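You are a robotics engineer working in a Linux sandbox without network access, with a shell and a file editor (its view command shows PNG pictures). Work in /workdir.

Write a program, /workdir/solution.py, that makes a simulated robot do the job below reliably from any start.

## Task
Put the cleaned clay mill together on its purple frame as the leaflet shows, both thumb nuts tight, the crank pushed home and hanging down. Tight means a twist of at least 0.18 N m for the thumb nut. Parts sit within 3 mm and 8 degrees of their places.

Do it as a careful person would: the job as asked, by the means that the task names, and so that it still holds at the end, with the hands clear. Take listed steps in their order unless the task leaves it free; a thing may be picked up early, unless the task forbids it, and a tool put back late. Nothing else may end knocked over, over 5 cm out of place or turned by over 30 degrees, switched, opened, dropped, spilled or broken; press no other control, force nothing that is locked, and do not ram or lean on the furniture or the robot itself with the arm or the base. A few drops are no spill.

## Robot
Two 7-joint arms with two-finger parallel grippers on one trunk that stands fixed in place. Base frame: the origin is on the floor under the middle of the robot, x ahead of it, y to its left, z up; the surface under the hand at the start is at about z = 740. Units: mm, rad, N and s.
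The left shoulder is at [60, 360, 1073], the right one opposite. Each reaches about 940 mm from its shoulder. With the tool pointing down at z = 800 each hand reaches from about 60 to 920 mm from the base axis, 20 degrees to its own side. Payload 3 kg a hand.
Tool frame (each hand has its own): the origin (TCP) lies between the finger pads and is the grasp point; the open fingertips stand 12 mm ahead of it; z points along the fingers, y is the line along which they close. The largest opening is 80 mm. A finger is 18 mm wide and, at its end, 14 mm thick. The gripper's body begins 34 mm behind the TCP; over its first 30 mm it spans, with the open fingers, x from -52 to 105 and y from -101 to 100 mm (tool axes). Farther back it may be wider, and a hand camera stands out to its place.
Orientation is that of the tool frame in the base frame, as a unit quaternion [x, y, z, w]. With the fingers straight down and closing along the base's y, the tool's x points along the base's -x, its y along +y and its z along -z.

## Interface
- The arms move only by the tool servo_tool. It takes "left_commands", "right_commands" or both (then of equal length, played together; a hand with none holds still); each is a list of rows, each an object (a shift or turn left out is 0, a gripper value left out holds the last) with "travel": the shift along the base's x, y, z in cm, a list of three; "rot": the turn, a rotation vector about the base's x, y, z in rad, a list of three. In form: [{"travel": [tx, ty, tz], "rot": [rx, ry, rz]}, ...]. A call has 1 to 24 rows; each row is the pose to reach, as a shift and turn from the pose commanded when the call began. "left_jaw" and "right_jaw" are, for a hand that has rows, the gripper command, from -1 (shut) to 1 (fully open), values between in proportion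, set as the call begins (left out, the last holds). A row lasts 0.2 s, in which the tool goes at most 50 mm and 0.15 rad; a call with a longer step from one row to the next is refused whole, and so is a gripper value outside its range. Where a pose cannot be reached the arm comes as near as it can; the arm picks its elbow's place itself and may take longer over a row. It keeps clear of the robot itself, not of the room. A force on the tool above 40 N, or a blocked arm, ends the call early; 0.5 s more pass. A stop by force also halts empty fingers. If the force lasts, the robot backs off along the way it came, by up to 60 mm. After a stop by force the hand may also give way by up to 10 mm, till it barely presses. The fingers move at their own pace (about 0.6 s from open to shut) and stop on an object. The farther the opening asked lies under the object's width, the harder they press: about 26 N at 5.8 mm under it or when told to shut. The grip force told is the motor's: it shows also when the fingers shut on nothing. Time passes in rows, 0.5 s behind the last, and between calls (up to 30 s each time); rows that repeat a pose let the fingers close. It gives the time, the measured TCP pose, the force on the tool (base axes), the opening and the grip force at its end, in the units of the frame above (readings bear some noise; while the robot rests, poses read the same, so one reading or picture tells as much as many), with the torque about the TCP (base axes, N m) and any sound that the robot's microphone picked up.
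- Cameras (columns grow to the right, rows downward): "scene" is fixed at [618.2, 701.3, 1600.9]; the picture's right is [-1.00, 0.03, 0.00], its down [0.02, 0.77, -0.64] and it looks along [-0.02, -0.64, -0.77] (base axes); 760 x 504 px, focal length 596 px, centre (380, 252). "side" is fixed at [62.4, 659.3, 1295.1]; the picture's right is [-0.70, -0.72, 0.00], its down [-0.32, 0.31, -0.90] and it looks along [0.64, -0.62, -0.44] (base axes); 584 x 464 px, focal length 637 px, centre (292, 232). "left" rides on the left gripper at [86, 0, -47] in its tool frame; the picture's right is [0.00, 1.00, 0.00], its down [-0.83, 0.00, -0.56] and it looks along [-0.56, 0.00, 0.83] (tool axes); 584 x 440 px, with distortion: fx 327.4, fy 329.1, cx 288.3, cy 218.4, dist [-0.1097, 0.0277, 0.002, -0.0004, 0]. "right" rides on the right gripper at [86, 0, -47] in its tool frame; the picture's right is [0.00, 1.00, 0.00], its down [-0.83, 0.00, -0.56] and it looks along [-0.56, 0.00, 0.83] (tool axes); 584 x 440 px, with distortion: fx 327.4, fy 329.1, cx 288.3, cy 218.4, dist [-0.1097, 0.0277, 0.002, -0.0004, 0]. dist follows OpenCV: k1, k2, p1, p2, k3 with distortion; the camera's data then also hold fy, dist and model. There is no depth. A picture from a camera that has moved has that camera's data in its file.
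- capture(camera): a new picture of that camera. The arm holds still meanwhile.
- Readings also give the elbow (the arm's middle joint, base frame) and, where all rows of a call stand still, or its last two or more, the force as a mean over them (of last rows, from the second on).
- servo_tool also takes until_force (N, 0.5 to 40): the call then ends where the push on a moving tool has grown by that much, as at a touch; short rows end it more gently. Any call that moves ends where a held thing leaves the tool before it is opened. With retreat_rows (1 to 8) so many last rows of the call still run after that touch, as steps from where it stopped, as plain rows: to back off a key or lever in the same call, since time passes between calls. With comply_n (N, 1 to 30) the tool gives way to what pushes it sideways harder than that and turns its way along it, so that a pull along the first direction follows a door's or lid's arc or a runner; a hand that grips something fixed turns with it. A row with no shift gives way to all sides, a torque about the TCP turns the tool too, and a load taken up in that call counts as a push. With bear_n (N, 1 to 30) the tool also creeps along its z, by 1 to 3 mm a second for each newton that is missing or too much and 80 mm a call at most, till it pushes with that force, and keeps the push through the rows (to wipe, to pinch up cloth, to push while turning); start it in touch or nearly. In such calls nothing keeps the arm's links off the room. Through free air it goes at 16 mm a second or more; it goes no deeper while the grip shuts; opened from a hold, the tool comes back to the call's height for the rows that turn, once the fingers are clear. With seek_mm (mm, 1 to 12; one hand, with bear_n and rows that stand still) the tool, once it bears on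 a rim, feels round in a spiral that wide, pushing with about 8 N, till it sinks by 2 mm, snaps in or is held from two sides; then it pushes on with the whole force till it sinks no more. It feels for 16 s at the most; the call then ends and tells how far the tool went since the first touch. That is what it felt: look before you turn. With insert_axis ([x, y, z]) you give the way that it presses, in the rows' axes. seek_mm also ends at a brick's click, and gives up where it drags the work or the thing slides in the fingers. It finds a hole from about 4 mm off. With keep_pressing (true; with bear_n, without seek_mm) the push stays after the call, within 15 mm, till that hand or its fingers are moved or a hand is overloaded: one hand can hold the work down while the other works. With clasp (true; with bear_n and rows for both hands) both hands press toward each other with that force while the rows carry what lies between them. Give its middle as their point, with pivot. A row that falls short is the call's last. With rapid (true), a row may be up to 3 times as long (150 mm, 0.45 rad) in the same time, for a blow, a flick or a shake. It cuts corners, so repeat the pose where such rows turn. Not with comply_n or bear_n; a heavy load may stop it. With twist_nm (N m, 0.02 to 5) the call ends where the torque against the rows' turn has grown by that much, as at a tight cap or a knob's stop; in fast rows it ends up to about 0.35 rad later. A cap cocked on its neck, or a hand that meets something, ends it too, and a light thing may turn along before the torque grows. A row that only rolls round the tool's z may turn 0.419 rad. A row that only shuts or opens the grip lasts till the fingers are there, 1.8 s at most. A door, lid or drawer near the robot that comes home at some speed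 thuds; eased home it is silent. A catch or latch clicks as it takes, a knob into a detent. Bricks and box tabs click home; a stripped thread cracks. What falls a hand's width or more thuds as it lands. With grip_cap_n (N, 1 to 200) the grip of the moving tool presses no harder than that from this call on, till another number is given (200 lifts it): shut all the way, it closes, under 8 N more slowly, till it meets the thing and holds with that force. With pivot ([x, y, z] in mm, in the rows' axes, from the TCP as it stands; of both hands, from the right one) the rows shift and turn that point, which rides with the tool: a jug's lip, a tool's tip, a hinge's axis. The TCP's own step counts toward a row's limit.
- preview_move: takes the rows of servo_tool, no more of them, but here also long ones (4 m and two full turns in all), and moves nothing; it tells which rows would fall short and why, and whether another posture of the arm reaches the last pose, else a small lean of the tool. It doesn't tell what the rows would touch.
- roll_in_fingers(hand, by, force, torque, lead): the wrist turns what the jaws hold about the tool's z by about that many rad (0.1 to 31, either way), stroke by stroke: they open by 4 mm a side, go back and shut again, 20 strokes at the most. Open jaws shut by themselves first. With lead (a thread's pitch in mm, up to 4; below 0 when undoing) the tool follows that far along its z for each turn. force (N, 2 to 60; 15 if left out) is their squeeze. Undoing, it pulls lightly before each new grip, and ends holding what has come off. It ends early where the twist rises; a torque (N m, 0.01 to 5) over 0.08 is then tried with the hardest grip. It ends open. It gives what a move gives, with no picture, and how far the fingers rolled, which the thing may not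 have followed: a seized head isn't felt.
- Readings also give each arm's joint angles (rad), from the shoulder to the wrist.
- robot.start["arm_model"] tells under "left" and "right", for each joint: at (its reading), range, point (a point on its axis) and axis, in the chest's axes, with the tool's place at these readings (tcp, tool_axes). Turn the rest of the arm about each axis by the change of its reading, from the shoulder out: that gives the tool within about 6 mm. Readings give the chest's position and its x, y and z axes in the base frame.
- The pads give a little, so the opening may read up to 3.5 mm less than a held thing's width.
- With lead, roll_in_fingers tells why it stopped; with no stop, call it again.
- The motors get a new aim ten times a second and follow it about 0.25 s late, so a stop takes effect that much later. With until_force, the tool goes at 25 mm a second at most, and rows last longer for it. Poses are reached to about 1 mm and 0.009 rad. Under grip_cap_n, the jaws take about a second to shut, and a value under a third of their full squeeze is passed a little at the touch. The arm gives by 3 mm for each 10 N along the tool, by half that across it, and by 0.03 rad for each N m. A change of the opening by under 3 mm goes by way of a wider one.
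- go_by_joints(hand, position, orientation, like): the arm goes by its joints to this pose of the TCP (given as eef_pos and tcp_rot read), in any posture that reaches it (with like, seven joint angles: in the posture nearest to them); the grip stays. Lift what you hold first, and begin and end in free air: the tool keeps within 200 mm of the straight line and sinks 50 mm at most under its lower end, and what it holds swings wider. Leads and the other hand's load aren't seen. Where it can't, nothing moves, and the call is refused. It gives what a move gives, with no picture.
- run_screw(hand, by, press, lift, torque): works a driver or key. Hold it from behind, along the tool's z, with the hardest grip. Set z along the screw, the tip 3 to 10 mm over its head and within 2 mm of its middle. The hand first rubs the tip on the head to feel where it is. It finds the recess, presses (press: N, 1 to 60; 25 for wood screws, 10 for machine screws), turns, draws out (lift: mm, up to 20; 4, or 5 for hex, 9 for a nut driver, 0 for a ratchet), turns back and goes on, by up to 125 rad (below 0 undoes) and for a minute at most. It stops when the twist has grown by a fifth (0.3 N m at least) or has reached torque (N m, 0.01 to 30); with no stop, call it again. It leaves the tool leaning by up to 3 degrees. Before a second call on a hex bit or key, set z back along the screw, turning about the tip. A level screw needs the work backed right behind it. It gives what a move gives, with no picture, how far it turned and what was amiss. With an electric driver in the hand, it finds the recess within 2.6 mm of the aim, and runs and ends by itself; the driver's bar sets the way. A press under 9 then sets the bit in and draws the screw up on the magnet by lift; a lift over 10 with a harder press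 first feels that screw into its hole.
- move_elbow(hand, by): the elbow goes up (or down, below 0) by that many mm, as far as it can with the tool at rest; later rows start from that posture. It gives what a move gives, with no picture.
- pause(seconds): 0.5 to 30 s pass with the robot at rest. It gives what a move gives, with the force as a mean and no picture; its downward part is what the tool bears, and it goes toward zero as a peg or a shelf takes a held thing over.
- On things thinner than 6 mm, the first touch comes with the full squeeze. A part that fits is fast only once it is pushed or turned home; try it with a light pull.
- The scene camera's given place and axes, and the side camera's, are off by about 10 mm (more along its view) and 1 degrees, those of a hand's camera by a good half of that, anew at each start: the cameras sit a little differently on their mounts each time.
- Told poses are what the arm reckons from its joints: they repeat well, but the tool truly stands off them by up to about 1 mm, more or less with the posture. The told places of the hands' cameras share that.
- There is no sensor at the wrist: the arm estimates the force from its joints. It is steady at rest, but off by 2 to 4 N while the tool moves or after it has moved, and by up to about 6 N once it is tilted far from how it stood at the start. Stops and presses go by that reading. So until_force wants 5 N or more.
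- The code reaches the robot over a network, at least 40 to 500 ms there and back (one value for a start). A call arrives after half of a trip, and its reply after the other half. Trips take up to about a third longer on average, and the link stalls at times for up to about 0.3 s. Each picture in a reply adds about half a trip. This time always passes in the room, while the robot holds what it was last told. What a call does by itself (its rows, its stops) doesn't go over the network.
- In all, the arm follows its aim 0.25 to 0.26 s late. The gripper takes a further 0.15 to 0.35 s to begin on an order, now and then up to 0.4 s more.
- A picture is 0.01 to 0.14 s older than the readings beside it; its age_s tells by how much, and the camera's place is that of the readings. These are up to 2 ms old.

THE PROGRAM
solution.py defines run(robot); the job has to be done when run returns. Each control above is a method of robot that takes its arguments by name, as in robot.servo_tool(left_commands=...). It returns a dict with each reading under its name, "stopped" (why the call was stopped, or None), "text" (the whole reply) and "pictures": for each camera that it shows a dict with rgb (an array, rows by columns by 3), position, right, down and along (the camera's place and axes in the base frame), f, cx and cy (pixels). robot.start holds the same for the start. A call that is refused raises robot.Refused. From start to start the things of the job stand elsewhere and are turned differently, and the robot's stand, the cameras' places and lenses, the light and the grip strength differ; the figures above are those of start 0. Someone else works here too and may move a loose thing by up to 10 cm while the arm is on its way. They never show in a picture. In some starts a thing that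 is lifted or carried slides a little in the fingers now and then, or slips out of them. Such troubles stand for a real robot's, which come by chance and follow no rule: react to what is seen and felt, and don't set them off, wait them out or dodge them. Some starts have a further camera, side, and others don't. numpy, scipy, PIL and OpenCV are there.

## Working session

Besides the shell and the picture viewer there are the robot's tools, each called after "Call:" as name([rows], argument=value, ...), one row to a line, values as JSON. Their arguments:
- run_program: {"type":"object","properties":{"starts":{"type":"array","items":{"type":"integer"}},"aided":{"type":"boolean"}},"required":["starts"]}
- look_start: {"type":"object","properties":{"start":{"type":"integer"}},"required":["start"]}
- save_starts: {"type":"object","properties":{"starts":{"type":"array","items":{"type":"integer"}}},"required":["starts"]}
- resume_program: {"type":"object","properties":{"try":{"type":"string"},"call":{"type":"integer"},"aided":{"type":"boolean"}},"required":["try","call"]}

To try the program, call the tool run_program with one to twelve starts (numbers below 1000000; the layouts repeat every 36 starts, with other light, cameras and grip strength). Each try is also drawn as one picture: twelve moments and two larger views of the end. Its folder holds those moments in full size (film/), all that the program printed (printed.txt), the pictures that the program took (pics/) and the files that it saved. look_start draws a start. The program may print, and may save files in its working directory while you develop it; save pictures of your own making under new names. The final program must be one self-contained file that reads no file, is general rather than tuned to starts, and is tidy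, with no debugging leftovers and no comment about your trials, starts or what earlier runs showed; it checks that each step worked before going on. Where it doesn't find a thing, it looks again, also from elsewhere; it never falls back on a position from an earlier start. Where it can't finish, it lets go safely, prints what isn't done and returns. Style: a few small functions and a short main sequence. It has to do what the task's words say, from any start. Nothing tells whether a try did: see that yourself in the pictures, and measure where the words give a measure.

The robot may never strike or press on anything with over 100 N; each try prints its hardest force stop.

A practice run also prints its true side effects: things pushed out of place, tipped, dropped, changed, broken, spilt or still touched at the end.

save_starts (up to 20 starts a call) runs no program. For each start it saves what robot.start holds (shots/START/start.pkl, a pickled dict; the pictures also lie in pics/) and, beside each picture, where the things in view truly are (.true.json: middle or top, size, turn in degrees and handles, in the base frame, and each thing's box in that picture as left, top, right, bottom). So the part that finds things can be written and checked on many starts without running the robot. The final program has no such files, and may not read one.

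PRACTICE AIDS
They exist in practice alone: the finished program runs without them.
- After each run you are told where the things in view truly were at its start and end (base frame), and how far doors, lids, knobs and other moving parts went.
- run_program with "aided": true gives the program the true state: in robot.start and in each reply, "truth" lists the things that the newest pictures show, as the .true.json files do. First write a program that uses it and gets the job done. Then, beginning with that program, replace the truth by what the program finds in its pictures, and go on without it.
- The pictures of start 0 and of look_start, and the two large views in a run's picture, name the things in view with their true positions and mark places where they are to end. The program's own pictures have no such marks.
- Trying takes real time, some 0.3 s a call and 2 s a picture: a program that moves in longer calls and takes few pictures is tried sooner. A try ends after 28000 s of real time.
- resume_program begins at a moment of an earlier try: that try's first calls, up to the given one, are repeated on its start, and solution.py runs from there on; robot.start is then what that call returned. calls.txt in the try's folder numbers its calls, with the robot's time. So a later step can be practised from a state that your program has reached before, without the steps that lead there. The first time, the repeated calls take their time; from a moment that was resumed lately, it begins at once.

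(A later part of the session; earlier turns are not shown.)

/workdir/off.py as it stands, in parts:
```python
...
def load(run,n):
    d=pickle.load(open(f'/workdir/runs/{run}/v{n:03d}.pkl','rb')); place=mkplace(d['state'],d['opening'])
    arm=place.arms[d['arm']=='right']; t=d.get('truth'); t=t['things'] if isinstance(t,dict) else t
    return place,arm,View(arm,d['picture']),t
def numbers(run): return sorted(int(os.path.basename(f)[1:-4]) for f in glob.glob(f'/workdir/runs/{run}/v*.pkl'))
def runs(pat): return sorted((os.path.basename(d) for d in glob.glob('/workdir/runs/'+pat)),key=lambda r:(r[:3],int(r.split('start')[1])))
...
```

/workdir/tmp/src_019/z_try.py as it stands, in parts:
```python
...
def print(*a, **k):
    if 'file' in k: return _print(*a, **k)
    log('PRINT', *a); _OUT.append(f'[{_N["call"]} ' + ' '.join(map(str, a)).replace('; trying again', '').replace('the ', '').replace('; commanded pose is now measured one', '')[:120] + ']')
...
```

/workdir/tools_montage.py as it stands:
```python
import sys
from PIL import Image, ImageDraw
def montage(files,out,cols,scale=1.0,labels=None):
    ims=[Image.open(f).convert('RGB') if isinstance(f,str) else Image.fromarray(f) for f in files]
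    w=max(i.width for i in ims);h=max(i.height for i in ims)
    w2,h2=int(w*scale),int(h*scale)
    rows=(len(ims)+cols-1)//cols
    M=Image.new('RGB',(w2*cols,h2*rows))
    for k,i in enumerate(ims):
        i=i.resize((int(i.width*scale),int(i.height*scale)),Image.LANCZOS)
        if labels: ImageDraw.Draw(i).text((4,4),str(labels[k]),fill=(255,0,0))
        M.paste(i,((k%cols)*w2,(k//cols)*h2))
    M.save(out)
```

```bash
cd /workdir && cat src/g_handling.py src/h_steps.py
```

```text
# ---------------------------------------------------------------- taking and putting

# How far a part may be expected to sit off its grip without having slid: mm and degrees, in the tool's axes.
GIVE = {"roller": (1, 0.6, 0.4, 0.3, 0.2, 0.5), "scraper": (1, 0.6, 2, 0.5, 2, 0.5), "crank": (1, 0.6, 1, 1, 0.5, 0.7)}


def close_on(arm, part, grip):
    """Goes in from the hovering pose and shuts the fingers on a part."""
    goal = part.pose @ grip.pose
    arm.move(goal @ shift(z=10 - HOVER))
    if arm.feel(goal) < 2.5:
        if lowest(fingers(grip.opening), goal) < TABLE + 1.3:
            arm.follow(arm.line(arm.aim, shift(z=-3) @ goal, 8), until_force=8)
            arm.follow([shift(z=0.7) @ arm.tool])
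        arm.set_jaws(0)
    if arm.empty or abs(arm.opening - grip.width) > 5:
        arm.set_jaws(grip.opening)
        arm.move(goal @ shift(z=-HOVER), speed=80)
        raise part.lose(part.pose, "was not between the fingers")
    arm.part, arm.grip, arm.held, part.pose = part, grip, inverse(grip.hold), None


def take(place, part, arm, grip):
    """Picks a part up, after a last look at it."""
    place.travel(arm, part.pose @ grip.pose @ shift(z=-HOVER), grip.opening)
    place.confirm(part, arm.look())
    close_on(arm, part, grip)
    arm.move(shift(z=30) @ arm.aim, speed=40)
    see_load(place, arm, [arm.look()])


def drag(place, part):
    """Slides a part into the open, under the shut fingertips."""
    arm, touch, way = plan_dragging(place, part)
    place.travel(arm, touch @ shift(z=-HOVER), 0)
    arm.feel(shift(z=-2) @ touch, speed=15)
    pressing = shift(z=-2) @ arm.tool
    arm.move(pressing, shift(*way) @ pressing, shift(*way) @ touch @ shift(z=-HOVER), speed=40)
    part.lose(arm.tool)


def see_load(place, arm, views):
    """Finds how the held part sits in the fingers, where it may have sunk or turned. The first view is the arm's own."""
    kind, tool, screens = arm.part.kind, views[0].tool, place.screens()
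    if arm.empty:
        raise Trouble(f"the {kind.name} slipped out of the fingers")
    pads, give = tool @ shift(z=PAD), GIVE.get(kind.name, (1, 0.6, 2, 0.3, 0.3, 0.5))
    start = tool @ arm.held
    fits = [refine(views, kind.shape, tool @ inverse(arm.grip.hold), give, COARSE, screens, pads)]
    swivel = start[:3, 1] @ tool[:3, :3] if kind.name == "crank" else Y
    for sunk, angle in itertools.product((0, 6), (0, -8, 8, -20, 20)):
        guess = shift(z=-sunk) @ pivoted(start, turn(swivel, angle), pads)
        pose, support = refine(views, kind.shape, guess, (2, 0.6, 4, *(0.4 + 5 * abs(swivel))), COARSE, screens, pads)
        fits.append((pose, support - 0.17))
    arm.held = inverse(tool) @ max(fits, key=lambda one: one[1])[0]


def let_go(arm, pose, play=7):
    """Opens the hand on a part that now has that pose, and draws back."""
    arm.set_jaws(max(arm.opening, arm.grip.width + play))
    arm.part.pose, arm.part = pose, None
    clear = arm.aim @ shift(z=-8)
    arm.move(clear, shift(z=45) @ clear, speed=60)


def free_spots(place, arm, lies):
    """Poses on the open table, in the lies and in reach of both hands, for the part that an arm holds; the easiest first."""
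    cloud = place.cloud()
    needed = np.where(cloud[:, 2] > TABLE + 30, 130, np.linalg.norm(arm.part.kind.shape.skin, axis=1).max() + 30)
    spots = np.array(list(itertools.product(range(410, 640, 20), range(-240, 241, 20))))
    space = np.array([(np.linalg.norm(cloud[:, :2] - spot, axis=1) - needed).min() for spot in spots])
    spots = spots[np.argsort(np.linalg.norm(spots - (540, -80 * arm.inward), axis=1) / 10 - np.minimum(space, 10))[:3]]
    poses = [shift(*spot, TABLE) @ turn(Z, yaw) @ lie for spot in spots for yaw in ANY_WAY for lie in lies]
    tools = [pose @ inverse(arm.held) for pose in poses]
    costs = strain(arm, tools, arm.grip.opening, cloud) + [abs(arm.heading(tool)[0] - 50 * arm.inward) / 200 for tool in tools]
    return [poses[i] for i in costs.argsort() if costs[i] < IMPOSSIBLE]


def put_aside(place, arm):
    """Sets the held part down on the open table: ready for fitting if that can be, else as the hand has it."""
    part, kind, method = arm.part, arm.part.kind, METHODS[arm.part.kind.name]
    as_held = shift(*-(arm.aim @ arm.held)[:3, 3]) @ arm.aim @ arm.held
    as_held = shift(z=2 - lowest(kind.shape.bounds, as_held)) @ as_held
    laid = free_spots(place, arm, method.laid)
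    spots = laid or free_spots(place, arm, method.tipped) or free_spots(place, arm, [as_held])
    if not spots:
        raise Trouble(f"there is no room to set the {kind.name} down")
    spot = next((spot for spot in laid[:36] if plan_fitting(place, [Part(kind, spot)], place.open_seats(kind.name)[0])),
                spots[0])
    place.travel(arm, shift(z=30) @ spot @ inverse(arm.held))
    arm.feel(spot @ inverse(arm.held), speed=18)
    let_go(arm, spot, 10)
    if not laid:
        part.lose(spot)


def plan_handover(place, giver):
    """A pose low over the table for the held part and a fitting grip for the other hand there, or None."""
    taker, hand, cloud = place.other(giver), cKDTree(giver.skin(inverse(giver.held))), place.cloud() + 25 * Z
    apart = {grip: min(hand.query(taker.skin(grip.pose, grip.opening))[0].min(), 40)
             for grip in METHODS[giver.part.kind.name].fitting}
    turns = np.array([twist([0, 0, 0, *rot]) for rot in Rotation.random(4000, random_state=0).as_rotvec()])
    for grip in sorted((grip for grip in apart if apart[grip] > 3), key=lambda grip: 12 * grip.cost - apart[grip]):
        holds = ((giver, inverse(giver.held), giver.opening), (taker, grip.pose, grip.opening))
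        askew = -sum((turns @ hold)[:, :3, 2] @ (0.3, arm.inward, -0.8) for arm, hold, _ in holds)
        poses, costs = zip(*((shift(x, y, TABLE + z) @ turns[i], askew[i] + (z - x) / 100) for i in askew.argsort()[:60]
                             for x in (470, 520) for y in (-50, 50) for z in (110, 170, 240)))
        strains = sum(strain(arm, np.array(poses) @ hold, opening, cloud, [lambda tool: tool @ shift(z=-2 * HOVER)])
                      for arm, hold, opening in holds)
        if strains.min() < IMPOSSIBLE:
            return poses[np.argmin(strains + costs)], grip
    return None


def hand_over(place, giver, meeting, grip):
    """Passes the held part to the other hand, which takes it from another side."""
    taker, part = place.other(giver), giver.part
    hover = meeting @ grip.pose @ shift(z=-HOVER)
    place.travel(giver, meeting @ inverse(giver.held))
    see_load(place, giver, [giver.look()])
    stopped = giver.move(meeting @ inverse(giver.held), speed=60)
    place.travel(taker, hover @ shift(z=-HOVER), grip.opening)
    if stopped or taker.feel(hover) > 3 or giver.empty:
        raise Trouble(f"the hands could not meet to pass the {part.kind.name}")
    part.pose = giver.tool @ giver.held
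    place.confirm(part, taker.look(), (3, 3, 3, 2, 2, 2))
    close_on(taker, part, grip)
    giver.set_jaws(giver.grip.opening)
    giver.part = None
    giver.move(giver.aim @ shift(z=-30), shift(y=-120 * giver.inward) @ giver.aim @ shift(z=-50), speed=100)
    see_load(place, taker, [taker.look()])


def get_hold(place, seat):
    """Gets a loose part into a hand in such a way that it can go into a seat. Returns the arm and how it will sit."""
    method = METHODS[seat.name]
    for _ in range(8):
        arm = place.holder
        if arm is None:
            parts = found(place, seat.name)
            plan = plan_fitting(place, parts, seat) or plan_fetching(place, parts)
            if plan:
                take(place, *plan)
            else:
                drag(place, parts[0])
            continue
        sitting, cost = best_turn(arm, inverse(arm.held), arm.grip.width + 2, seat, place.cloud())
        if arm.grip in method.fitting and cost < IMPOSSIBLE + 5:
            return arm, sitting
        awkward = seat.name != "tray" and not free_spots(place, arm, method.laid + method.tipped)
        handover = awkward and plan_handover(place, arm)
        if handover:
            hand_over(place, arm, *handover)
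        else:
            put_aside(place, arm)
    raise Trouble(f"the {seat.name} could not be taken in a fitting way")


def found(place, *names):
    """The parts of some kinds that lie about, after looking for those that are lost."""
    parts = [part for part in place.loose(*names) if all(part is not arm.part for arm in place.arms)]
    for part in parts:
        if part.pose is None:
            locate(place, part)
    return parts


# ---------------------------------------------------------------- the steps of the leaflet

TIGHT, THREAD = 0.18, 1.0


def line_up(place, arm, target):
    """Brings the held part to a pose in the frame's axes, judging both by the same pictures.

    A hand sees its own scraper only edge on, so the other hand watches that from the front.
    """
    place.travel(arm, arm.frame @ shift(*14 * METHODS[arm.part.kind.name].out) @ target @ inverse(arm.held))
    watchers = [arm]
    if arm.part.kind.name == "scraper":
        watchers.append(place.other(arm))
        watchers[1].move(looking(apply(place.frame, (target[0, 3], 0, 112)), 350, 15 * watchers[1].inward, 20), opening=80)
    for _ in range(4):
        views = [place.look_at_mill(watcher) for watcher in watchers]
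        see_load(place, arm, views)
        goal = arm.tool @ inverse(views[0].tool) @ place.frame @ target @ inverse(arm.held)
        settled = arm.part.kind.shape.apart(goal @ arm.held, arm.aim @ arm.held) < 0.8
        arm.follow(arm.line(arm.aim, goal, 30))
        if settled:
            break
    return watchers


def insert(place, arm, sitting, seat):
    """Eases the held part into its seat. It circles a little at the mouth, so that no end stays caught on a rim."""
    kind, method = arm.part.kind, METHODS[seat.name]
    watchers = line_up(place, arm, shift(*method.entry * method.out) @ sitting)
    if best_turn(arm, inverse(arm.held), arm.grip.width + 2, seat, place.cloud())[1] > IMPOSSIBLE + 5:
        raise Trouble(f"the {kind.name} has slid too far in the fingers")
    entry, held, out = arm.aim, arm.held, arm.frame[:3, :3] @ method.out
    sway = np.tile(circle(0, out, 1.1, 7)[0], (3, 1)) * np.minimum(np.arange(20, -1, -1) / 3, 1)[:, None]
    caught = arm.follow([shift(*side - depth * out) @ entry for side, depth in zip(sway, np.linspace(1.5, 7.5, 21))],
                        until_force=14)
    slotted = kind.name in ("roller", "scraper")
    if slotted:
        see_load(place, arm, [place.look_at_mill(watcher) for watcher in watchers])
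        caught = caught or kind.shape.apart(held, arm.held) > 3.5
    if caught or arm.feel(shift(*(seat.release - method.entry) * out) @ entry, 8, 15) > (5 if slotted else 2.5):
        arm.move(entry, speed=30)
        raise Trouble(f"the {kind.name} did not go in")


def wrench(arm):
    """Turns the nut on in small steps with a hard grip, till its lobes begin to pry the fingers apart.

    Returns the twist at the end, as the drop of the reading when the fingers open: that is free of the reading's drift.
    """
    arm.set_jaws(0, grip_cap_n=32)
    narrowest, twists = arm.opening, [arm.torque] * 3
    while len(twists) < 38 and arm.opening < narrowest + 0.35 and np.mean(twists[-3:]) < twists[0] + 3 * TIGHT:
        arm.servo([arm.aim @ turn(Z, 1.6)] * 2)
        narrowest = min(narrowest, arm.opening)
        twists.append(arm.torque)
    arm.set_jaws(38, grip_cap_n=200)
    return np.mean(twists[-3:]) - arm.torque


def screw_down(place, arm, seat):
    """Starts the nut on its thread, runs it down and makes it well past tight."""
    grip, height = METHODS["nut"].fitting[0], seat.release + 0.7 if arm.part else 0
    down = arm.frame @ best_turn(arm, grip.pose, grip.opening, seat, place.cloud())[0] @ grip.pose
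    if arm.part:
        down = shift(*(down - arm.aim)[:3, 3]) @ hand_pose(arm.aim[:3, 3], arm.heading(arm.aim)[0])
        arm.part.pose, arm.part = place.frame @ seat.pose, None
    else:
        place.travel(arm, shift(z=30) @ down, grip.opening)
        arm.feel(down)
    margins = itertools.chain((1.6, 1.5, 1.4), itertools.repeat(1.25))
    for stint in range(10):
        stopped = arm.roll(by=31 if stint and height else 3, force=15, torque=1.3 * TIGHT, lead=THREAD)
        height = max(height - THREAD * abs(arm.readings["fingers rolled"]) / (2 * np.pi), 0)
        arm.move(shift(z=height) @ down, speed=30)
        if stopped or not height:
            arm.move(arm.aim @ turn(Z, -10 - 17 * stint % 45))
            if wrench(arm) > next(margins) * TIGHT:
                return arm.move(shift(z=50) @ arm.aim, speed=60)
    raise Trouble("the thumb nut does not get tight")


def hang_crank(place, arm, seat):
    """Swings the crank down in loose fingers, lets it hang, and pushes its hub home with the fingertips."""
    axle = arm.frame[:3, 1]
    push = arm.frame @ hand_pose(apply(seat.pose, -15.7 * Y), 90, 30) @ shift(9, 0, -12)
    if arm.part:
        spoke = -60 * (arm.tool @ arm.held)[:3, 2]
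        swing = [turn(np.sign(np.cross(spoke, axle)[2]) * axle, angle) for angle in range(4, 61, 4)]
        arm.set_jaws(0, grip_cap_n=5)
        arm.follow([shift(*apply(swung, spoke) - spoke) @ arm.aim for swung in swing], until_force=12)
        arm.set_jaws(80, grip_cap_n=200)
        arm.part.pose, arm.part = place.frame @ seat.pose, None
        arm.move(shift(*-35 * axle) @ arm.aim, speed=40)
    else:
        place.travel(arm, shift(*-40 * axle) @ push)
    arm.move(shift(*-40 * axle) @ push, shift(*-22 * axle) @ push, speed=80, opening=0)
    arm.feel(shift(*3.5 * axle) @ push, 12, 12)
    arm.move(shift(*-25 * axle) @ push, speed=40)


def sits(kind, pose, due, tolerance=2.5):
    """Whether a part's middle is within the tolerance of where it is due, and the part is turned as it should be."""
    middle = (kind.shape.bounds[:, 0].min(0) + kind.shape.bounds[:, 1].max(0)) / 2
    angle = min(np.linalg.norm(gap(pose @ same, due)[1]) for same in kind.symmetries)
    return np.linalg.norm(apply(pose, middle) - apply(due, middle)) < tolerance and angle < np.radians(6)


def check_seat(place, arm, part, seat):
    """Looks at the mill, from more sides while in doubt, to see that a part sits in its seat."""
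    kind, due, views = part.kind, place.frame @ seat, []
    middle = apply(place.frame, (0, seat[1, 3], max(seat[2, 3], 60)))
    for looker, yaw in itertools.product((arm, place.other(arm)), (10, 60)):
        stand = looking(middle, 230, yaw * looker.inward, 55)
        if looker.postures([stand])[1][0] > 0.15:
            place.travel(looker, stand, 80)
            views.append(place.look_at_mill(looker))
            pose, support = refine(views, kind.shape, due, SNUG, FINE[1:], place.screens(part))
            if support > 0.5 - 0.05 * len(views) and sits(kind, pose, due):
                part.pose, part.seated = due, True
                return
    raise part.lose(due, "does not sit in its place")


def fill(place, seat):
    """Puts a part into its seat, unless one is in already, makes it fast and checks it."""
    due, slack = place.frame @ seat.pose, {"tray": 0, "nut": 7, "crank": 18}.get(seat.name, 2.5)
    part = next((part for part in found(place, seat.name) if sits(part.kind, part.pose, due, slack)), None)
    arm = place.arms[int(seat.pose[1, 3] <= 0)]
    if part is None:
        arm, sitting = get_hold(place, seat)
        part = arm.part
        insert(place, arm, sitting, seat)
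    if seat.name == "nut":
        screw_down(place, arm, seat)
    elif seat.name == "crank":
        hang_crank(place, arm, seat)
    elif arm.part:
        let_go(arm, due)
    check_seat(place, arm, part, seat.pose)


def fetch_early(place):
    """Moves the parts that a filled mill would keep the hands from to the open table."""
    mill = [apply(place.frame @ seat.pose, part.kind.shape.skin) for seat in SEATS for part in place.loose(seat.name)[:1]]
    if place.holder:
        put_aside(place, place.holder)
    for part in found(place, "cover", "nut"):
        method, cloud = METHODS[part.kind.name], np.vstack([place.cloud(), *mill])
        hemmed_in = all(cost_to_pick(arm, options, part.pose, cloud).min() > 4
                        for options in (method.fitting, method.fetching) for arm in place.arms)
        plan = hemmed_in and plan_fetching(place, [part])
        if plan:
            take(place, *plan)
            put_aside(place, place.holder)


def regroup(place):
    """After a mishap: notes what has slipped out, and lifts the empty hands clear of whatever may lie about."""
    for arm in place.arms:
        if arm.part and (arm.empty or arm.opening > arm.grip.width + 6):
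            arm.part.lose(arm.tool)
            arm.part = None
        rise = 20 if arm.part else max(TABLE + 240 - arm.aim[2, 3], 0)
        if rise and arm.move(shift(z=rise) @ arm.aim) == "out of reach":
            with suppress(Trouble):
                arm.unwind(hand_pose((480, -300 * arm.inward, TABLE + 300), 40 * arm.inward))


def persist(step, place, *details):
    """Runs a step, and runs it again after a mishap, more and more differently."""
    for mishaps in range(12):
        for arm in place.arms:
            arm.unrest = np.clip(mishaps - 1, 0, 4)
        try:
            return step(place, *details)
        except Trouble as trouble:
            print(f"{trouble}; trying again")
            regroup(place)
    raise Trouble("too many mishaps in one step")


def withdraw(place):
    """Sets down whatever is still held and takes both hands away."""
    for arm in sorted(place.arms, key=lambda arm: arm.part is None):
        if arm.part:
            put_aside(place, arm)
        place.park(arm)


def run(robot):
    place = Workplace(robot)
    try:
        persist(survey, place)
        for index, seat in enumerate(SEATS):
            if index < 2:
                persist(fetch_early, place)
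            persist(fill, place, seat)
    except Trouble as trouble:
        print(f"giving up: {trouble}. Not in place: {', '.join(p.kind.name for p in place.parts if not p.seated)}")
    with suppress(Trouble):
        persist(withdraw, place)
```

```bash
cd /workdir && cat src/y_debug.py src/z_try.py src/z_drop.py build.sh ed.py lg.sh; cat off.py replay.py; ls; ls tries* 2>/dev/null | tail -30
```

```text
# ================================================================ DEBUG (dev only)
import pickle, time, os, traceback
np.set_printoptions(suppress=True, linewidth=200, precision=2)
_LOG = open('log.txt', 'w')
_N = {'call': 0, 'pic': 0}
def log(*a):
    print(*a, file=_LOG, flush=True)
def six(T):
    return np.r_[T[:3, 3], np.degrees(Rotation.from_matrix(T[:3, :3]).as_rotvec())].round(2)
class Spy:
    def __init__(self, robot):
        self.robot, self.start, self.Refused = robot, robot.start, robot.Refused
    def __getattr__(self, name):
        def call(**k):
            _N['call'] += 1
            try: r = getattr(self.robot, name)(**k)
            except self.Refused as e: log('REFUSED', name, e); _N['call'] -= 1; raise
            if name == 'capture':
                _N['picture'] = r['pictures'][k['camera']]; _N['truth'] = r.get('truth'); return r
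            h = k.get('hand') or ('left' if 'left_commands' in k else 'right')
            rows = k.get(h + '_commands')
            opts = {a: (round(b, 2) if isinstance(b, float) else b) for a, b in k.items() if 'commands' not in a}
            known = ('left_', 'right_', 'chest', 'time_s', 'text', 'pictures', 'truth', 'left joints', 'right joints')
            extra = {a: b for a, b in r.items() if not a.startswith(known) and b is not None and not a.startswith('stopped in')}
            log(f"#{_N['call']} t{r.get('time_s', 0):.0f} {h[0]}", name if not rows else f"{len(rows)}r {(np.array(rows[-1]['travel']) * 10).round(1)}", opts or '',
                '->', r.get(h + '_eef_pos'), 'F', r.get(h + '_contact_force'), 'M', r.get(h + '_wrist_torque'), 'o', r.get(h + '_opening'), r.get(h + '_grasp_force'), extra or '')
            with open('joints.pkl', 'ab') as f: pickle.dump((_N['call'], h, r.get(h + '_eef_pos'), r.get(h + '_tcp_rot'), r.get(h + '_joint angles')), f)
            return r
        return call
_look = Arm.look
def _look2(self):
    v = _look(self); v.n = _N['call']
    pickle.dump(dict(arm=self.name, picture={k: x for k, x in _N['picture'].items()}, opening=self.opening, truth=_N['truth'], state=state(_N['place'], False)), open(f'v{v.n:03d}.pkl', 'wb'))
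    t = _N['truth']; t = t['things'] if isinstance(t, dict) else t
    if t and self.part:
        me = (self.tool @ inverse(self.grip.hold))[:3, 3]
        c = [x for x in t if self.part.kind.name in x['name']]
        if c:
            x = min(c, key=lambda x: np.linalg.norm(x['centre'] - me))
            log(f"   v{v.n} TRUE {self.part.kind.name} in tool", ((x['centre'] - me) @ self.tool[:3, :3]).round(1), x['yaw'], x['tilt'], x['foot_top_z'])
    return v
Arm.look = _look2
_NAMES = {id(globals()[n]): n for n in 'FRAME TRAY ROLLER SCRAPER COVER NUT CRANK LEAFLET'.split()}
_refine = refine
def refine(views, shape, pose, *a, **k):
    p, s = _refine(views, shape, pose, *a, **k)
    if len(views) == 1 and hasattr(views[0], 'n'):
        v = views[0]; d = gap(pose, p)
        log(f"   v{v.n} {_NAMES.get(id(shape))} sup {s:.2f} moved", d[0], np.degrees(d[1]), 'at', p[:3, 3])
        c = inverse(v.pose) @ p; q = apply(c, shape.outline(inverse(c)[:3, 3])[0])
        with open(f'o{v.n:03d}.pkl', 'ab') as f: pickle.dump((_NAMES.get(id(shape)), s, v.pixels(q[q[:, 2] > 5])), f)
    return p, s
def _pack(g):
    if g is None: return None
    for n, m in METHODS.items():
        if g in m.fitting: return (n, m.fitting.index(g))
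    return {k: v for k, v in vars(g).items() if k != 'remake'}
def _unpack(g):
    if g is None: return None
    if isinstance(g, tuple): return METHODS[g[0]].fitting[g[1]]
    x = Grip.__new__(Grip); vars(x).update(g); return x
def state(place, full=True):
    return dict(arms=[{k: (place.parts.index(v) if k == 'part' and v is not None else _pack(v) if k == 'grip' else v) for k, v in vars(a).items() if k not in ('robot', 'readings')} for a in place.arms],
                parts=[{k: v for k, v in vars(p).items() if k != 'kind'} for p in place.parts], frame=place.frame,
                fixed=[p for _, p in place.fixed], clutter=place.clutter if full else None)
def checkpoint(place, name):
    pickle.dump((_N['call'], state(place)), open(f'c_{name}.pkl', 'wb')); log('=====', name, 'call', _N['call'], 'cpu %.0f' % time.process_time())
def restore(robot, file):
    _N['call'], s = pickle.load(open(file, 'rb'))
    place = Workplace.__new__(Workplace); readings = dict(robot.start)
    place.parts = [Part(kind) for kind in KINDS for _ in range(kind.count)]
    for p, d in zip(place.parts, s['parts']): vars(p).update(d)
    place.arms = [Arm.__new__(Arm) for _ in range(2)]
    for a, d in zip(place.arms, s['arms']):
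        vars(a).update(d, robot=robot, readings=readings); a.part = None if a.part is None else place.parts[a.part]; a.grip = _unpack(a.grip)
    place.frame, place.fixed, place.clutter = s['frame'], list(zip((LEAFLET_BULK, REST), s['fixed'])), s['clutter']
    _N['place'] = place
    return place


_OUT = []
_print = print
def print(*a, **k):
    if 'file' in k: return _print(*a, **k)
    log('PRINT', *a); _OUT.append(f'[{_N["call"]} ' + ' '.join(map(str, a)).replace('; trying again', '').replace('the ', '').replace('; commanded pose is now measured one', '')[:120] + ']')
_fill = fill
def fill(place, seat):
    name = seat.name; _fill(place, seat); k = sum(p.seated for p in place.parts); _OUT.append(name[:3]); checkpoint(place, str(k))
_survey = survey
def survey(place):
    _N['place'] = place; _survey(place); checkpoint(place, '0')
_find = Workplace.find
def _find2(self, part, views, *a, **k):
    r = _find(self, part, views, *a, **k); log('FIND', part.kind.name, [getattr(v, 'n', 0) for v in views][-8:], 'rating %.2f' % r, None if part.pose is None else six(part.pose)); return r
Workplace.find = _find2
_locate = locate
def locate(place, part):
    checkpoint(place, f'lost{_N["call"]}'); return _locate(place, part)
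_run = run
def finish():
    import resource
    _print(' '.join(_OUT), 'cpu %.0f rss %.0f' % (time.process_time(), resource.getrusage(0).ru_maxrss / 1024))
def run(robot):
    try: _run(Spy(robot))
    except Exception: log(traceback.format_exc()); _OUT.append('CRASH ' + traceback.format_exc()[-250:])
    finish()


# dev only: let go of parts in mid-carry, to rehearse recovery. _DROPS maps kinds to how many drops.
_travel = Workplace.travel
def _travel2(self, arm, goal, opening=None):
    if 'rng' not in _N: _N['rng'] = np.random.default_rng(int(abs(self.arms[0].mount[0, 3]) * 1e6) + _SEED)
    rng = _N['rng']
    if not arm.part or not _DROPS.get(arm.part.kind.name) or rng.random() < _SKIP or getattr(arm.part, 'dropped', 0):
        return _travel(self, arm, goal, opening)
    _DROPS[arm.part.kind.name] -= 1; arm.part.dropped = 1
    follow = arm.follow
    def cut(path, **k):
        del arm.follow
        n = rng.integers(1, len(path) + 1)
        follow(path[:n]); log('DROP', arm.part.kind.name, six(arm.tool @ arm.held))
        _OUT.append('DROP%s' % ((arm.tool @ arm.held - self.frame)[:3, 3].round().astype(int).tolist(),))
        arm.servo((path[n - 1:] + path[-1:] * 4)[1:5], arm.opening + 14); arm.set_jaws(0)
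        return 'x'
    arm.follow = cut
    return _travel(self, arm, goal, opening)
Workplace.travel = _travel2
def persist(step, place, *details):
    for _ in range(6):
        try: return step(place, *details)
        except Trouble as trouble:
            print(f"{trouble}".replace('arm was stopped on its way', 'stop')); regroup(place)
    _OUT.append('GAVEUP')
    if place.holder: put_aside(place, place.holder)
    for part in place.parts:
        if part.pose is None and not part.seated: part.seated = True
_drag = drag
def drag(place, part):
    _OUT.append(f'drag{_N["call"]}'); _drag(place, part)
_hand_over = hand_over
def hand_over(*a):
    _OUT.append(f'pass{_N["call"]}'); _hand_over(*a)
#!/bin/bash
cd /workdir; cat src/[a-h]_*.py "$@" > solution.py; python -m pyflakes solution.py 2>/dev/null | grep -v "unused\|redefinition" ; python -c "import solution"
import re,glob,ast
def _f(k): return glob.glob(f'/workdir/src/{k}_*.py')[0] if len(k)==1 else k
def sub(k,a,b):
    f=_f(k); s=open(f).read(); assert s.count(a)==1,(f,a,s.count(a)); open(f,'w').write(s.replace(a,b))
def fn(k,name,new):
    """replace function or method by name"""
    f=_f(k); s=open(f).read(); ns=[n for n in ast.walk(ast.parse(s)) if isinstance(n,(ast.FunctionDef,ast.ClassDef)) and n.name==name]; assert len(ns)==1,(name,len(ns))
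    n=ns[0]; L=s.split('\n'); first=min([n.lineno]+[d.lineno for d in n.decorator_list])
    end=n.end_lineno
    if not new:
        while end<len(L) and not L[end].strip(): end+=1
    L[first-1:end]=new.strip('\n').split('\n') if new else []; open(f,'w').write('\n'.join(L))
#!/bin/bash
# lg.sh RUN from to [width] (call numbers); keeps only best fit per view/shape
python - "$@" <<'PY'
import sys,re
run,a,b=sys.argv[1],int(sys.argv[2]),int(sys.argv[3]); w=int(sys.argv[4]) if len(sys.argv)>4 else 200
n=0; out=[]
for l in open(f'/workdir/runs/{run}/log.txt'):
    if l[0]=='#': n=int(l.split()[0][1:])
    if not a<=n<=b: continue
    l=re.sub(r" M \[.*?\]","",l.rstrip())
    for x,y in (("(the readings are from after the stop)",""),("; the commanded pose is now the measured one",""),(", "," "),("'",""),("left_jaw","jaw"),("right_jaw","jaw"),("until_force","uf"),("stopped in row",""),(" hand out of reach approached as far as the arm can"," OOR"),(" (1 is at the shoulder)","")): l=l.replace(x,y)
    l=re.sub(r"the force on the tool changed.*","touch",l); l=re.sub(r" +"," ",l).replace("[ ","[").replace(" ]","]")
    m=re.search(r"F \[(.*?)\]",l)
    if m and max(abs(float(v)) for v in m[1].split())<4.5: l=l.replace(m[0]+' ','')
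    if ' FRAME sup' in l: continue
    if ' sup ' in l and out and out[-1].split()[:3]==l.split()[:3]:
        if float(l.split()[3])-.17>float(out[-1].split()[3]): out[-1]=l
        continue
    out.append(l)
print('\n'.join(o[:w] for o in out))
PY
"""offline helpers: load(run,n) -> (place, arm, view, truth)"""
import pickle,glob,os,numpy as np,cv2
from solution import *
import solution as S_
np.set_printoptions(suppress=True,linewidth=220,precision=1)
_st=pickle.load(open('/workdir/shots/0/start.pkl','rb'))
def _unpack(g):
    if g is None: return None
    if isinstance(g, tuple): return METHODS[g[0]].fitting[g[1]]
    x = Grip.__new__(Grip); vars(x).update(g); return x
def mkplace(s,opening=80):
    place=Workplace.__new__(Workplace); readings={k:v for k,v in _st.items() if k!='pictures'}
    readings['left_opening']=readings['right_opening']=opening
    place.parts=[Part(kind) for kind in KINDS for _ in range(kind.count)]
    for p,d in zip(place.parts,s['parts']): vars(p).update(d)
    place.arms=[Arm.__new__(Arm) for _ in range(2)]
    for a,d in zip(place.arms,s['arms']):
        vars(a).update(d,robot=None,readings=readings); a.part=None if a.part is None else place.parts[a.part]; a.grip=_unpack(d.get('grip'))
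    place.frame,place.fixed,place.clutter=s['frame'],list(zip((LEAFLET_BULK,REST),s['fixed'])),s['clutter'] if s['clutter'] is not None else np.zeros((0,3))
    return place
def load(run,n):
    d=pickle.load(open(f'/workdir/runs/{run}/v{n:03d}.pkl','rb')); place=mkplace(d['state'],d['opening'])
    arm=place.arms[d['arm']=='right']; t=d.get('truth'); t=t['things'] if isinstance(t,dict) else t
    return place,arm,View(arm,d['picture']),t
def numbers(run): return sorted(int(os.path.basename(f)[1:-4]) for f in glob.glob(f'/workdir/runs/{run}/v*.pkl'))
def runs(pat): return sorted((os.path.basename(d) for d in glob.glob('/workdir/runs/'+pat)),key=lambda r:(r[:3],int(r.split('start')[1])))
def true_of(t,name,near):
    c=[x for x in t or [] if name in x['name']]
    return min(c,key=lambda x:np.linalg.norm(x['centre']-near)) if c else None
def draw(view,shape,pose,col=(255,0,0),im=None):
    im=view.rgb.copy() if im is None else im
    c=inverse(view.pose)@pose; q=apply(c,shape.outline(inverse(c)[:3,3])[0])
    for u,v in view.pixels(q[q[:,2]>5]): cv2.circle(im,(int(round(u)),int(round(v))),1,col,-1)
    return im
from tools_montage import montage
def ck(run,name='0'): return mkplace(pickle.load(open(f'/workdir/runs/{run}/c_{name}.pkl','rb'))[1])
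def full(run,n):
    place,arm,v,t=load(run,n); place.clutter=ck(run).clutter; return place,arm,v,t
def top(place,tools=(),scale=.6):
    im=np.full((int(850*scale),int(1250*scale),3),255,np.uint8)
    def put(P,col):
        for p in P[np.argsort(P[:,2])]:
            h=np.clip((p[2]-TABLE)/170,0,1); cv2.circle(im,(int((560-p[1])*scale),int((1120-p[0])*scale)),1,tuple(int(c*h+210*(1-h)*(c>0)+150*(1-h)*(c==0)) for c in col),-1)
    put(place.clutter,(255,0,0)); put(place.cloud()[len(place.clutter):],(0,0,255))
    for arm,T in tools: put(arm.skin(T),(0,160,0))
    return im
def ideal(i):
    """a place built from the truth of layout i"""
    from truth import things
    place=ck('018_start7'); T=things(i); place.clutter=np.zeros((0,3))
    def at(t,more=0): return shift(*t['centre'][:2],TABLE)@turn(Z,t['yaw']+more)
    by=lambda n:[t for t in T if n in t['name']]
    b=by('bead board') or by('daisy'); c=np.array(b[0]['centre'][:2])+((50,440) if 'board' in b[0]['name'] else (80,417))
    place.frame=shift(*c,TABLE)
    for a in place.arms: a.frame=place.frame
    place.clutter=apply(shift(c[0]-50,c[1]-440,TABLE),Shape([box(55,70,(0,28)),box((110,170),(-70,70),(0,20)),box((133,147),(28,42),(0,160))]).skin)
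    place.fixed=[]
    for t in by('leaflet')[:1] or [dict(centre=c+(222,140),yaw=-90)]: place.fixed.append((LEAFLET_BULK,at(t,90)@shift(-75)@LEAFLET_LEAN))
    for p in place.parts: p.pose=None
    for n,more in (('tray',90),('cover',90),('roller',0),('scraper',90),('nut',0)):
        for p,t in zip(place.loose(n),by(n)): p.pose=at(t,more)@p.kind.lies[0].pose
    d=[p.pose for p in place.loose('roller','scraper') if p.pose is not None]
    place.fixed.append((REST,shift(*np.mean(d,0)[:2,3],TABLE)@turn(Z,by('scraper')[0]['yaw']+90)))
    return place
from off import *
from truth import things
import time,resource
def replay(run):
    i=int(run.split('start')[1])
    ds=[pickle.load(open(f'/workdir/runs/{run}/v{n:03d}.pkl','rb')) for n in numbers(run)[:16]]
    if len(ds)<16: return None,None
    class R: start=pickle.load(open(f'/workdir/shots/{i}/start.pkl','rb'))
    place=Workplace(R); it=iter(ds); out=[]
    def look_from(arm,poses):
        vs=[]
        for p in poses:
            d=next(it); assert d['arm']==arm.name
            arm.offsets=d['state']['arms'][arm.name=='right']['offsets']; vs.append(View(arm,d['picture']))
        return vs
    S_.look_from=look_from
    cal=calibrate
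    def c2(*a): r=cal(*a); out.append('cal%.2f'%r[1])
    S_.calibrate=c2
    f=Workplace.find
    def f2(self,part,views,*a,**k):
        r=f(self,part,views,*a,**k); place.views=views
        t=true_of(things(i),part.kind.name,part.pose[:3,3]) if part.pose is not None else None
        out.append(f'{part.kind.name[:3]}{r:.2f}/'+('%.0f'%np.linalg.norm((t['centre']-part.pose[:3,3])[:2]) if t else '-'))
    Workplace.find=f2
    try: S_.survey(place)
    finally: Workplace.find=f
    return place,out
build.sh
cases.py
ed.py
jt.py
lg.sh
lib0.py
log.txt
mz.py
off.py
pics
replay.py
runs
shots
show.py
solution.py
src
start0
t1.py
t10.py
t2.py
t3.py
t4.py
t5.py
t6.py
t7.py
t8.py
t9.py
tmp
tools_montage.py
truth.py
v0.py
```

```bash
cd /workdir && cat tmp/ba.py; ls runs | sed 's/_start.*//' | sort | uniq -c; du -sh runs; nproc; df -h /workdir | tail -1; cat mz.py; cat truth.py
```

```text
from off import *
import re,sys
from multiprocessing import Pool
np.set_printoptions(precision=1)
def s6(T): return np.r_[T[:3,3],np.degrees(Rotation.from_matrix(T[:3,:3]).as_rotvec())*4]
def one(a):
    run,name=a; L=open(f'runs/{run}/log.txt').read(); place=ck(run); A=place.arms[name=='right']
    ns=numbers(run); ns=(ns[6:9] if name=='left' else ns[11:14])+sorted(set(map(int,re.findall(r'v(\d+) FRAME',L))))[:44]
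    M=[]
    for n in ns:
        pl,arm,v,t=load(run,n)
        if arm.name!=name: continue
        v.arm=A; sc=pl.things()+[(s,(v.tool if o is arm else o.aim)@p) for o in pl.arms for s,p in o.loads]
        p,s=max((refine([v],FRAME,shift(*d)@A.frame,(1.5,1.5,1,.2,.2,.3),st,sc,about=A.frame@shift(z=CHEEK_TOP)) for d in ((0,0),(0,2),(0,-2),(2,0),(-2,0)) for st in (COARSE,)),key=lambda o:o[1])
        if s>.6: M.append((v,match_edges(v,FRAME,inverse(v.pose)@p,2,None,sc)))
    from scipy.optimize import least_squares
    def res(x,lens):
        out=[]
        for i,(v,(P,N,O,T)) in enumerate(M):
            c=inverse(v.pose@twist(x[:6]*(1,1,1,.004,.004,.004)))@shift(*x[6:9]+x[13+3*i:16+3*i])@A.frame@turn(Z,x[9])
            px=(v.pixels(apply(c,P))-v.centre)*(1+lens*x[10]/100)+v.centre+lens*x[11:13]
            out.append(((px*N).sum(1)-O)*T**.5)
        return np.r_[np.concatenate(out),x[13:]*6,x[10:13]*.01]
    a,b=[least_squares(res,np.zeros(13+3*len(M)),args=(l,),loss='soft_l1',f_scale=1.5,max_nfev=12) for l in (0,1)]
    return f"{run} {name[0]} {len(M)} dmount {a.x[:6]} frame {a.x[6:9]} scatter {a.x[13:].reshape(-1,3).std(0)} cost {a.cost:.0f} | {b.cost:.0f} lens {b.x[10:13]} {b.x[:3]}"
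with Pool(2) as P: print('\n'.join(P.map(one,[(r,n) for r in ('021_start123','021_start137','021_start122','020_start121') for n in ('left','right')])))
      1 003
      1 004
      1 005
      1 006
     12 007
      1 008
      1 009
      1 010
      1 011
     12 012
      1 013
      1 014
      4 015
      6 016
      8 017
      8 018
      6 019
     12 020
      8 021
6.4G	runs
2
/dev/vda        252G  8.1G   74G  10% /
import re,sys,glob
for f in sorted(glob.glob(f'/workdir/runs/{sys.argv[1]}/log.txt')):
    print(f.split('/')[-2],end=''); on=False; shut=False; full=len(sys.argv)>2
    for l in open(f):
        if not l.startswith('#'): continue
        m=re.search(r"-> \[(.*?)\] F \[(.*?)\] M \[(.*?)\] o (\S+) (\S+)",l); z=float(m[1].split(',')[2]); mz=float(m[3].split(',')[2]); o=float(m[4]); g=float(m[5])
        if 'roll_in' in l:
            on=True; r=re.search(r"rolled': ([-\d.]+), 'strokes': (\d+)",l); st=re.search(r"'stopped': '([^']*)",l)
            if "'by': 3," in l: print('\n ',l.split()[0],end='')
            print(f' r{float(r[1]):.1f}{"!" if st else ""}',end='')
        elif on and g>10:
            if not shut: seq=[]; print(f' [{g:.0f}N {o}',end='')
            shut=True; seq.append((o,mz))
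        elif on and shut:
            shut=False; print(f' n{len(seq)}',*(f'{int(round(a*10))%100}:{int(round((b-mz)*100))}' for a,b in seq[(-9 if full else -1):]),end=']')
        elif on and '53.]' in l: on=False
    print()
import json,glob,pickle
import numpy as np
def things(i):
    out=[]
    for f in glob.glob(f'/workdir/shots/{i}/pics/*.true.json'):
        for t in json.load(open(f))['things']:
            if not any(t['name']==o['name'] and np.linalg.norm(np.subtract(t['centre'],o['centre']))<3 for o in out): out.append(t)
    return out
```

```bash
cd /workdir && cat > tmp/offs.py <<'E'
from off import *
np.set_printoptions(precision=2)
for run in runs('02[01]_*'):
    ns=numbers(run)
    ds=[pickle.load(open(f'runs/{run}/v{n:03d}.pkl','rb')) for n in ns[:90]]
    for ai,name in enumerate(('left','right')):
        mine=[d for d in ds if d['arm']==name]
        O=np.array(mine[-1]['state']['arms'][ai]['offsets'])
        R=[np.transpose([d['picture'][k] for k in ('right','down','along')]) for d in mine]
        if len(O)!=len(R): O=np.array([d['state']['arms'][ai]['offsets'][-1] for d in mine])
        def ls(idx,cols):
            A=np.vstack([np.c_[np.eye(3),R[i][:,cols]] for i in idx]); b=O[list(idx)].ravel()
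            x=np.linalg.lstsq(A,b,rcond=None)[0]; return x,np.std(b-A@x)
        x,s=ls(range(len(R)),[0,1,2]); y,s2=ls(range(6),[2]); z,s3=ls(range(6),[0,1,2])
        print(run,name[0],len(R),'all',x,'%.2f'%s,'| 6v',y,'%.2f'%s2,'|',z[:3])
E
python - < tmp/offs.py
```

```text
020_start118 l 30 all [ 0.61 -0.2   0.18  0.02  0.03 -0.06] 0.22 | 6v [ 0.69 -0.19  0.23  0.07] 0.16 | [ 0.65 -0.24  0.54]
020_start118 r 60 all [-0.19 -0.82  0.08  0.05  0.01 -0.17] 0.20 | 6v [-0.16 -0.59 -0.42 -0.75] 0.16 | [-0.16 -0.57 -0.94]
020_start119 l 32 all [ 0.25 -0.29  0.36  0.09 -0.2   0.26] 0.19 | 6v [ 0.38 -0.32  0.16  0.08] 0.21 | [ 0.35 -0.35  1.07]
020_start119 r 50 all [-0.44 -0.38  0.08  0.07 -0.05 -0.11] 0.18 | 6v [-0.31 -0.3  -0.46 -0.55] 0.14 | [-0.35 -0.25 -0.12]
020_start121 l 34 all [-0.64  0.36  0.27  0.05 -0.15  0.05] 0.16 | 6v [-0.57  0.35 -0.04 -0.2 ] 0.15 | [-0.62  0.28  0.23]
020_start121 r 56 all [ 0.43  0.65  0.08  0.03 -0.01 -0.19] 0.19 | 6v [0.27 0.61 0.34 0.07] 0.18 | [0.28 0.6  0.98]
020_start122 l 42 all [ 0.29 -0.45  0.13  0.07 -0.09 -0.03] 0.22 | 6v [ 0.27 -0.38 -0.05 -0.23] 0.15 | [ 0.27 -0.38 -0.17]
020_start122 r 48 all [-0.5  -0.44  0.3   0.17 -0.11  0.16] 0.25 | 6v [-0.49 -0.3   0.01 -0.01] 0.23 | [-0.47 -0.32 -0.2 ]
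020_start123 l 56 all [ 0.45  0.45  0.03 -0.08 -0.12 -8.32] 0.20 | 6v [ 0.39  0.49 -0.56 -8.69] 0.22 | [ 0.42  0.54 -0.18]
020_start123 r 18 all [ 0.26 -0.55  0.8  -0.14 -0.3   0.45] 0.18 | 6v [ 0.19 -0.65  0.35  0.04] 0.21 | [ 0.17 -0.65  1.53]
020_start125 l 44 all [-0.24 -0.69  0.25  0.11 -0.15  0.11] 0.18 | 6v [-0.26 -0.57 -0.1  -0.17] 0.17 | [-0.28 -0.6   0.04]
020_start125 r 42 all [-0.71  0.43  0.46  0.05 -0.07 -3.42] 0.18 | 6v [-0.69  0.4   0.37 -3.4 ] 0.20 | [-0.63  0.32  0.68]
020_start126 l 46 all [-0.3   0.45  0.03 -0.    1.15 -0.08] 0.21 | 6v [-0.2   0.51  2.28  2.18] 0.36 | [-0.19  0.5   0.07]
020_start126 r 41 all [ 0.47  0.33  0.03 -0.    0.07 -0.16] 0.22 | 6v [0.63 0.31 0.48 0.38] 0.31 | [0.54 0.44 0.71]
020_start128 l 50 all [ 0.5  -0.69 -0.05 -0.04  0.03 -0.27] 0.20 | 6v [ 0.57 -0.7  -0.21 -0.51] 0.19 | [ 0.58 -0.7  -1.06]
020_start128 r 40 all [-0.7  -0.4   0.25  0.08 -0.02 -0.02] 0.23 | 6v [-0.59 -0.36  0.03 -0.15] 0.29 | [-0.58 -0.37  0.15]
020_start129 l 40 all [-0.3  -0.44  0.03 -0.1  -0.03 -0.11] 0.17 | 6v [-0.19 -0.47 -0.24 -0.39] 0.18 | [-0.11 -0.37 -0.35]
020_start129 r 42 all [-0.39  0.52  0.23 -0.16 -0.01 -0.04] 0.17 | 6v [-0.1   0.51 -0.11 -0.49] 0.23 | [-0.17  0.61 -0.95]
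020_start130 l 45 all [-0.07 -0.5   0.13 -0.1  -0.02  0.02] 0.21 | 6v [-0.13 -0.57  0.17  0.01] 0.24 | [-0.11 -0.55  0.09]
020_start130 r 36 all [-0.6   0.06  0.12 -0.19  0.07 -0.05] 0.21 | 6v [-0.54 -0.13  0.37  0.27] 0.18 | [-0.61 -0.04  0.39]
020_start132 l 31 all [ 0.45  0.28  0.02 -0.08 -0.06 -0.06] 0.19 | 6v [0.44 0.39 0.13 0.12] 0.18 | [0.47 0.44 0.22]
020_start132 r 59 all [ 0.27 -0.49  0.2  -0.06 -0.06  0.02] 0.22 | 6v [ 0.32 -0.54  0.08 -0.  ] 0.15 | [ 0.29 -0.49 -0.18]
020_start142 l 35 all [ 0.44  0.57  0.08 -0.14 -0.02 -0.15] 0.20 | 6v [ 0.56  0.49 -0.16 -0.39] 0.21 | [ 0.58  0.5  -0.31]
020_start142 r 55 all [ 0.54 -0.55  0.34  0.01 -0.14  0.11] 0.19 | 6v [ 0.62 -0.52 -0.09 -0.27] 0.15 | [ 0.61 -0.52  0.21]
021_start122 l 36 all [ 0.31 -0.5  -0.11  0.14  0.08 -0.23] 0.22 | 6v [ 0.42 -0.51  0.02 -0.09] 0.24 | [ 0.41 -0.54 -0.19]
021_start122 r 47 all [-0.48 -0.41  0.27  0.11 -0.13  0.12] 0.20 | 6v [-0.44 -0.35 -0.34 -0.36] 0.22 | [-0.33 -0.5  -0.21]
021_start123 l 51 all [ 0.51  0.46  0.21 -0.08 -0.17 -8.2 ] 0.17 | 6v [ 0.66  0.47 -0.3  -8.63] 0.22 | [ 0.72  0.54 -0.45]
021_start123 r 39 all [ 0.43 -0.56  0.08 -0.05  0.05 -0.12] 0.19 | 6v [ 0.5  -0.66 -0.   -0.16] 0.30 | [ 0.52 -0.67 -0.51]
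021_start132 l 24 all [ 0.31  0.43  0.25 -0.09 -0.08  0.27] 0.19 | 6v [0.35 0.43 0.19 0.3 ] 0.16 | [0.39 0.49 0.36]
021_start132 r 66 all [ 0.25 -0.51  0.23 -0.13 -0.06 -0.03] 0.20 | 6v [ 0.2  -0.54  0.37  0.25] 0.24 | [ 0.13 -0.45  0.85]
021_start134 l 48 all [ 0.57  0.27  0.22  0.01 -0.1   0.01] 0.18 | 6v [0.44 0.36 0.1  0.13] 0.14 | [0.4  0.31 0.6 ]
021_start134 r 42 all [ 0.28 -0.66  0.54 -0.04 -0.16  0.29] 0.21 | 6v [ 0.35 -0.76  0.11 -0.11] 0.18 | [ 0.28 -0.67  0.32]
021_start137 l 39 all [-0.69 -0.22  0.04 -0.09 -0.05 -3.86] 0.20 | 6v [-0.74 -0.31 -0.13 -4.09] 0.21 | [-0.75 -0.31 -0.18]
021_start137 r 51 all [-0.32  0.82  0.05 -0.04  0.22 -0.2 ] 0.22 | 6v [-0.25  0.71  0.52  0.37] 0.18 | [-0.25  0.71  0.36]
021_start138 l 52 all [ 0.15  0.47 -0.18  0.07  0.01 -0.16] 0.20 | 6v [ 0.25  0.41 -0.43 -0.22] 0.22 | [ 0.23  0.38 -0.58]
021_start138 r 33 all [ 0.49 -0.27  0.01  0.08 -0.03 -0.11] 0.21 | 6v [ 0.44 -0.24 -0.11 -0.16] 0.22 | [ 0.44 -0.25 -0.14]
021_start140 l 40 all [ 0.3  -0.6   0.41 -0.05 -0.28  0.15] 0.17 | 6v [ 0.2  -0.49 -0.2  -0.32] 0.21 | [ 0.18 -0.5   0.5 ]
021_start140 r 50 all [-0.55 -0.3   0.37 -0.03 -0.08  0.09] 0.18 | 6v [-0.48 -0.35  0.35 -0.01] 0.17 | [-0.5  -0.32  0.77]
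021_start142 l 38 all [ 0.36  0.6   0.41 -0.03 -0.21  0.21] 0.26 | 6v [0.37 0.71 0.27 0.22] 0.19 | [0.37 0.73 0.71]
021_start142 r 52 all [ 0.53 -0.6   0.32 -0.02 -0.11  0.03] 0.20 | 6v [ 0.47 -0.55  0.14 -0.08] 0.23 | [ 0.42 -0.48  0.33]
```

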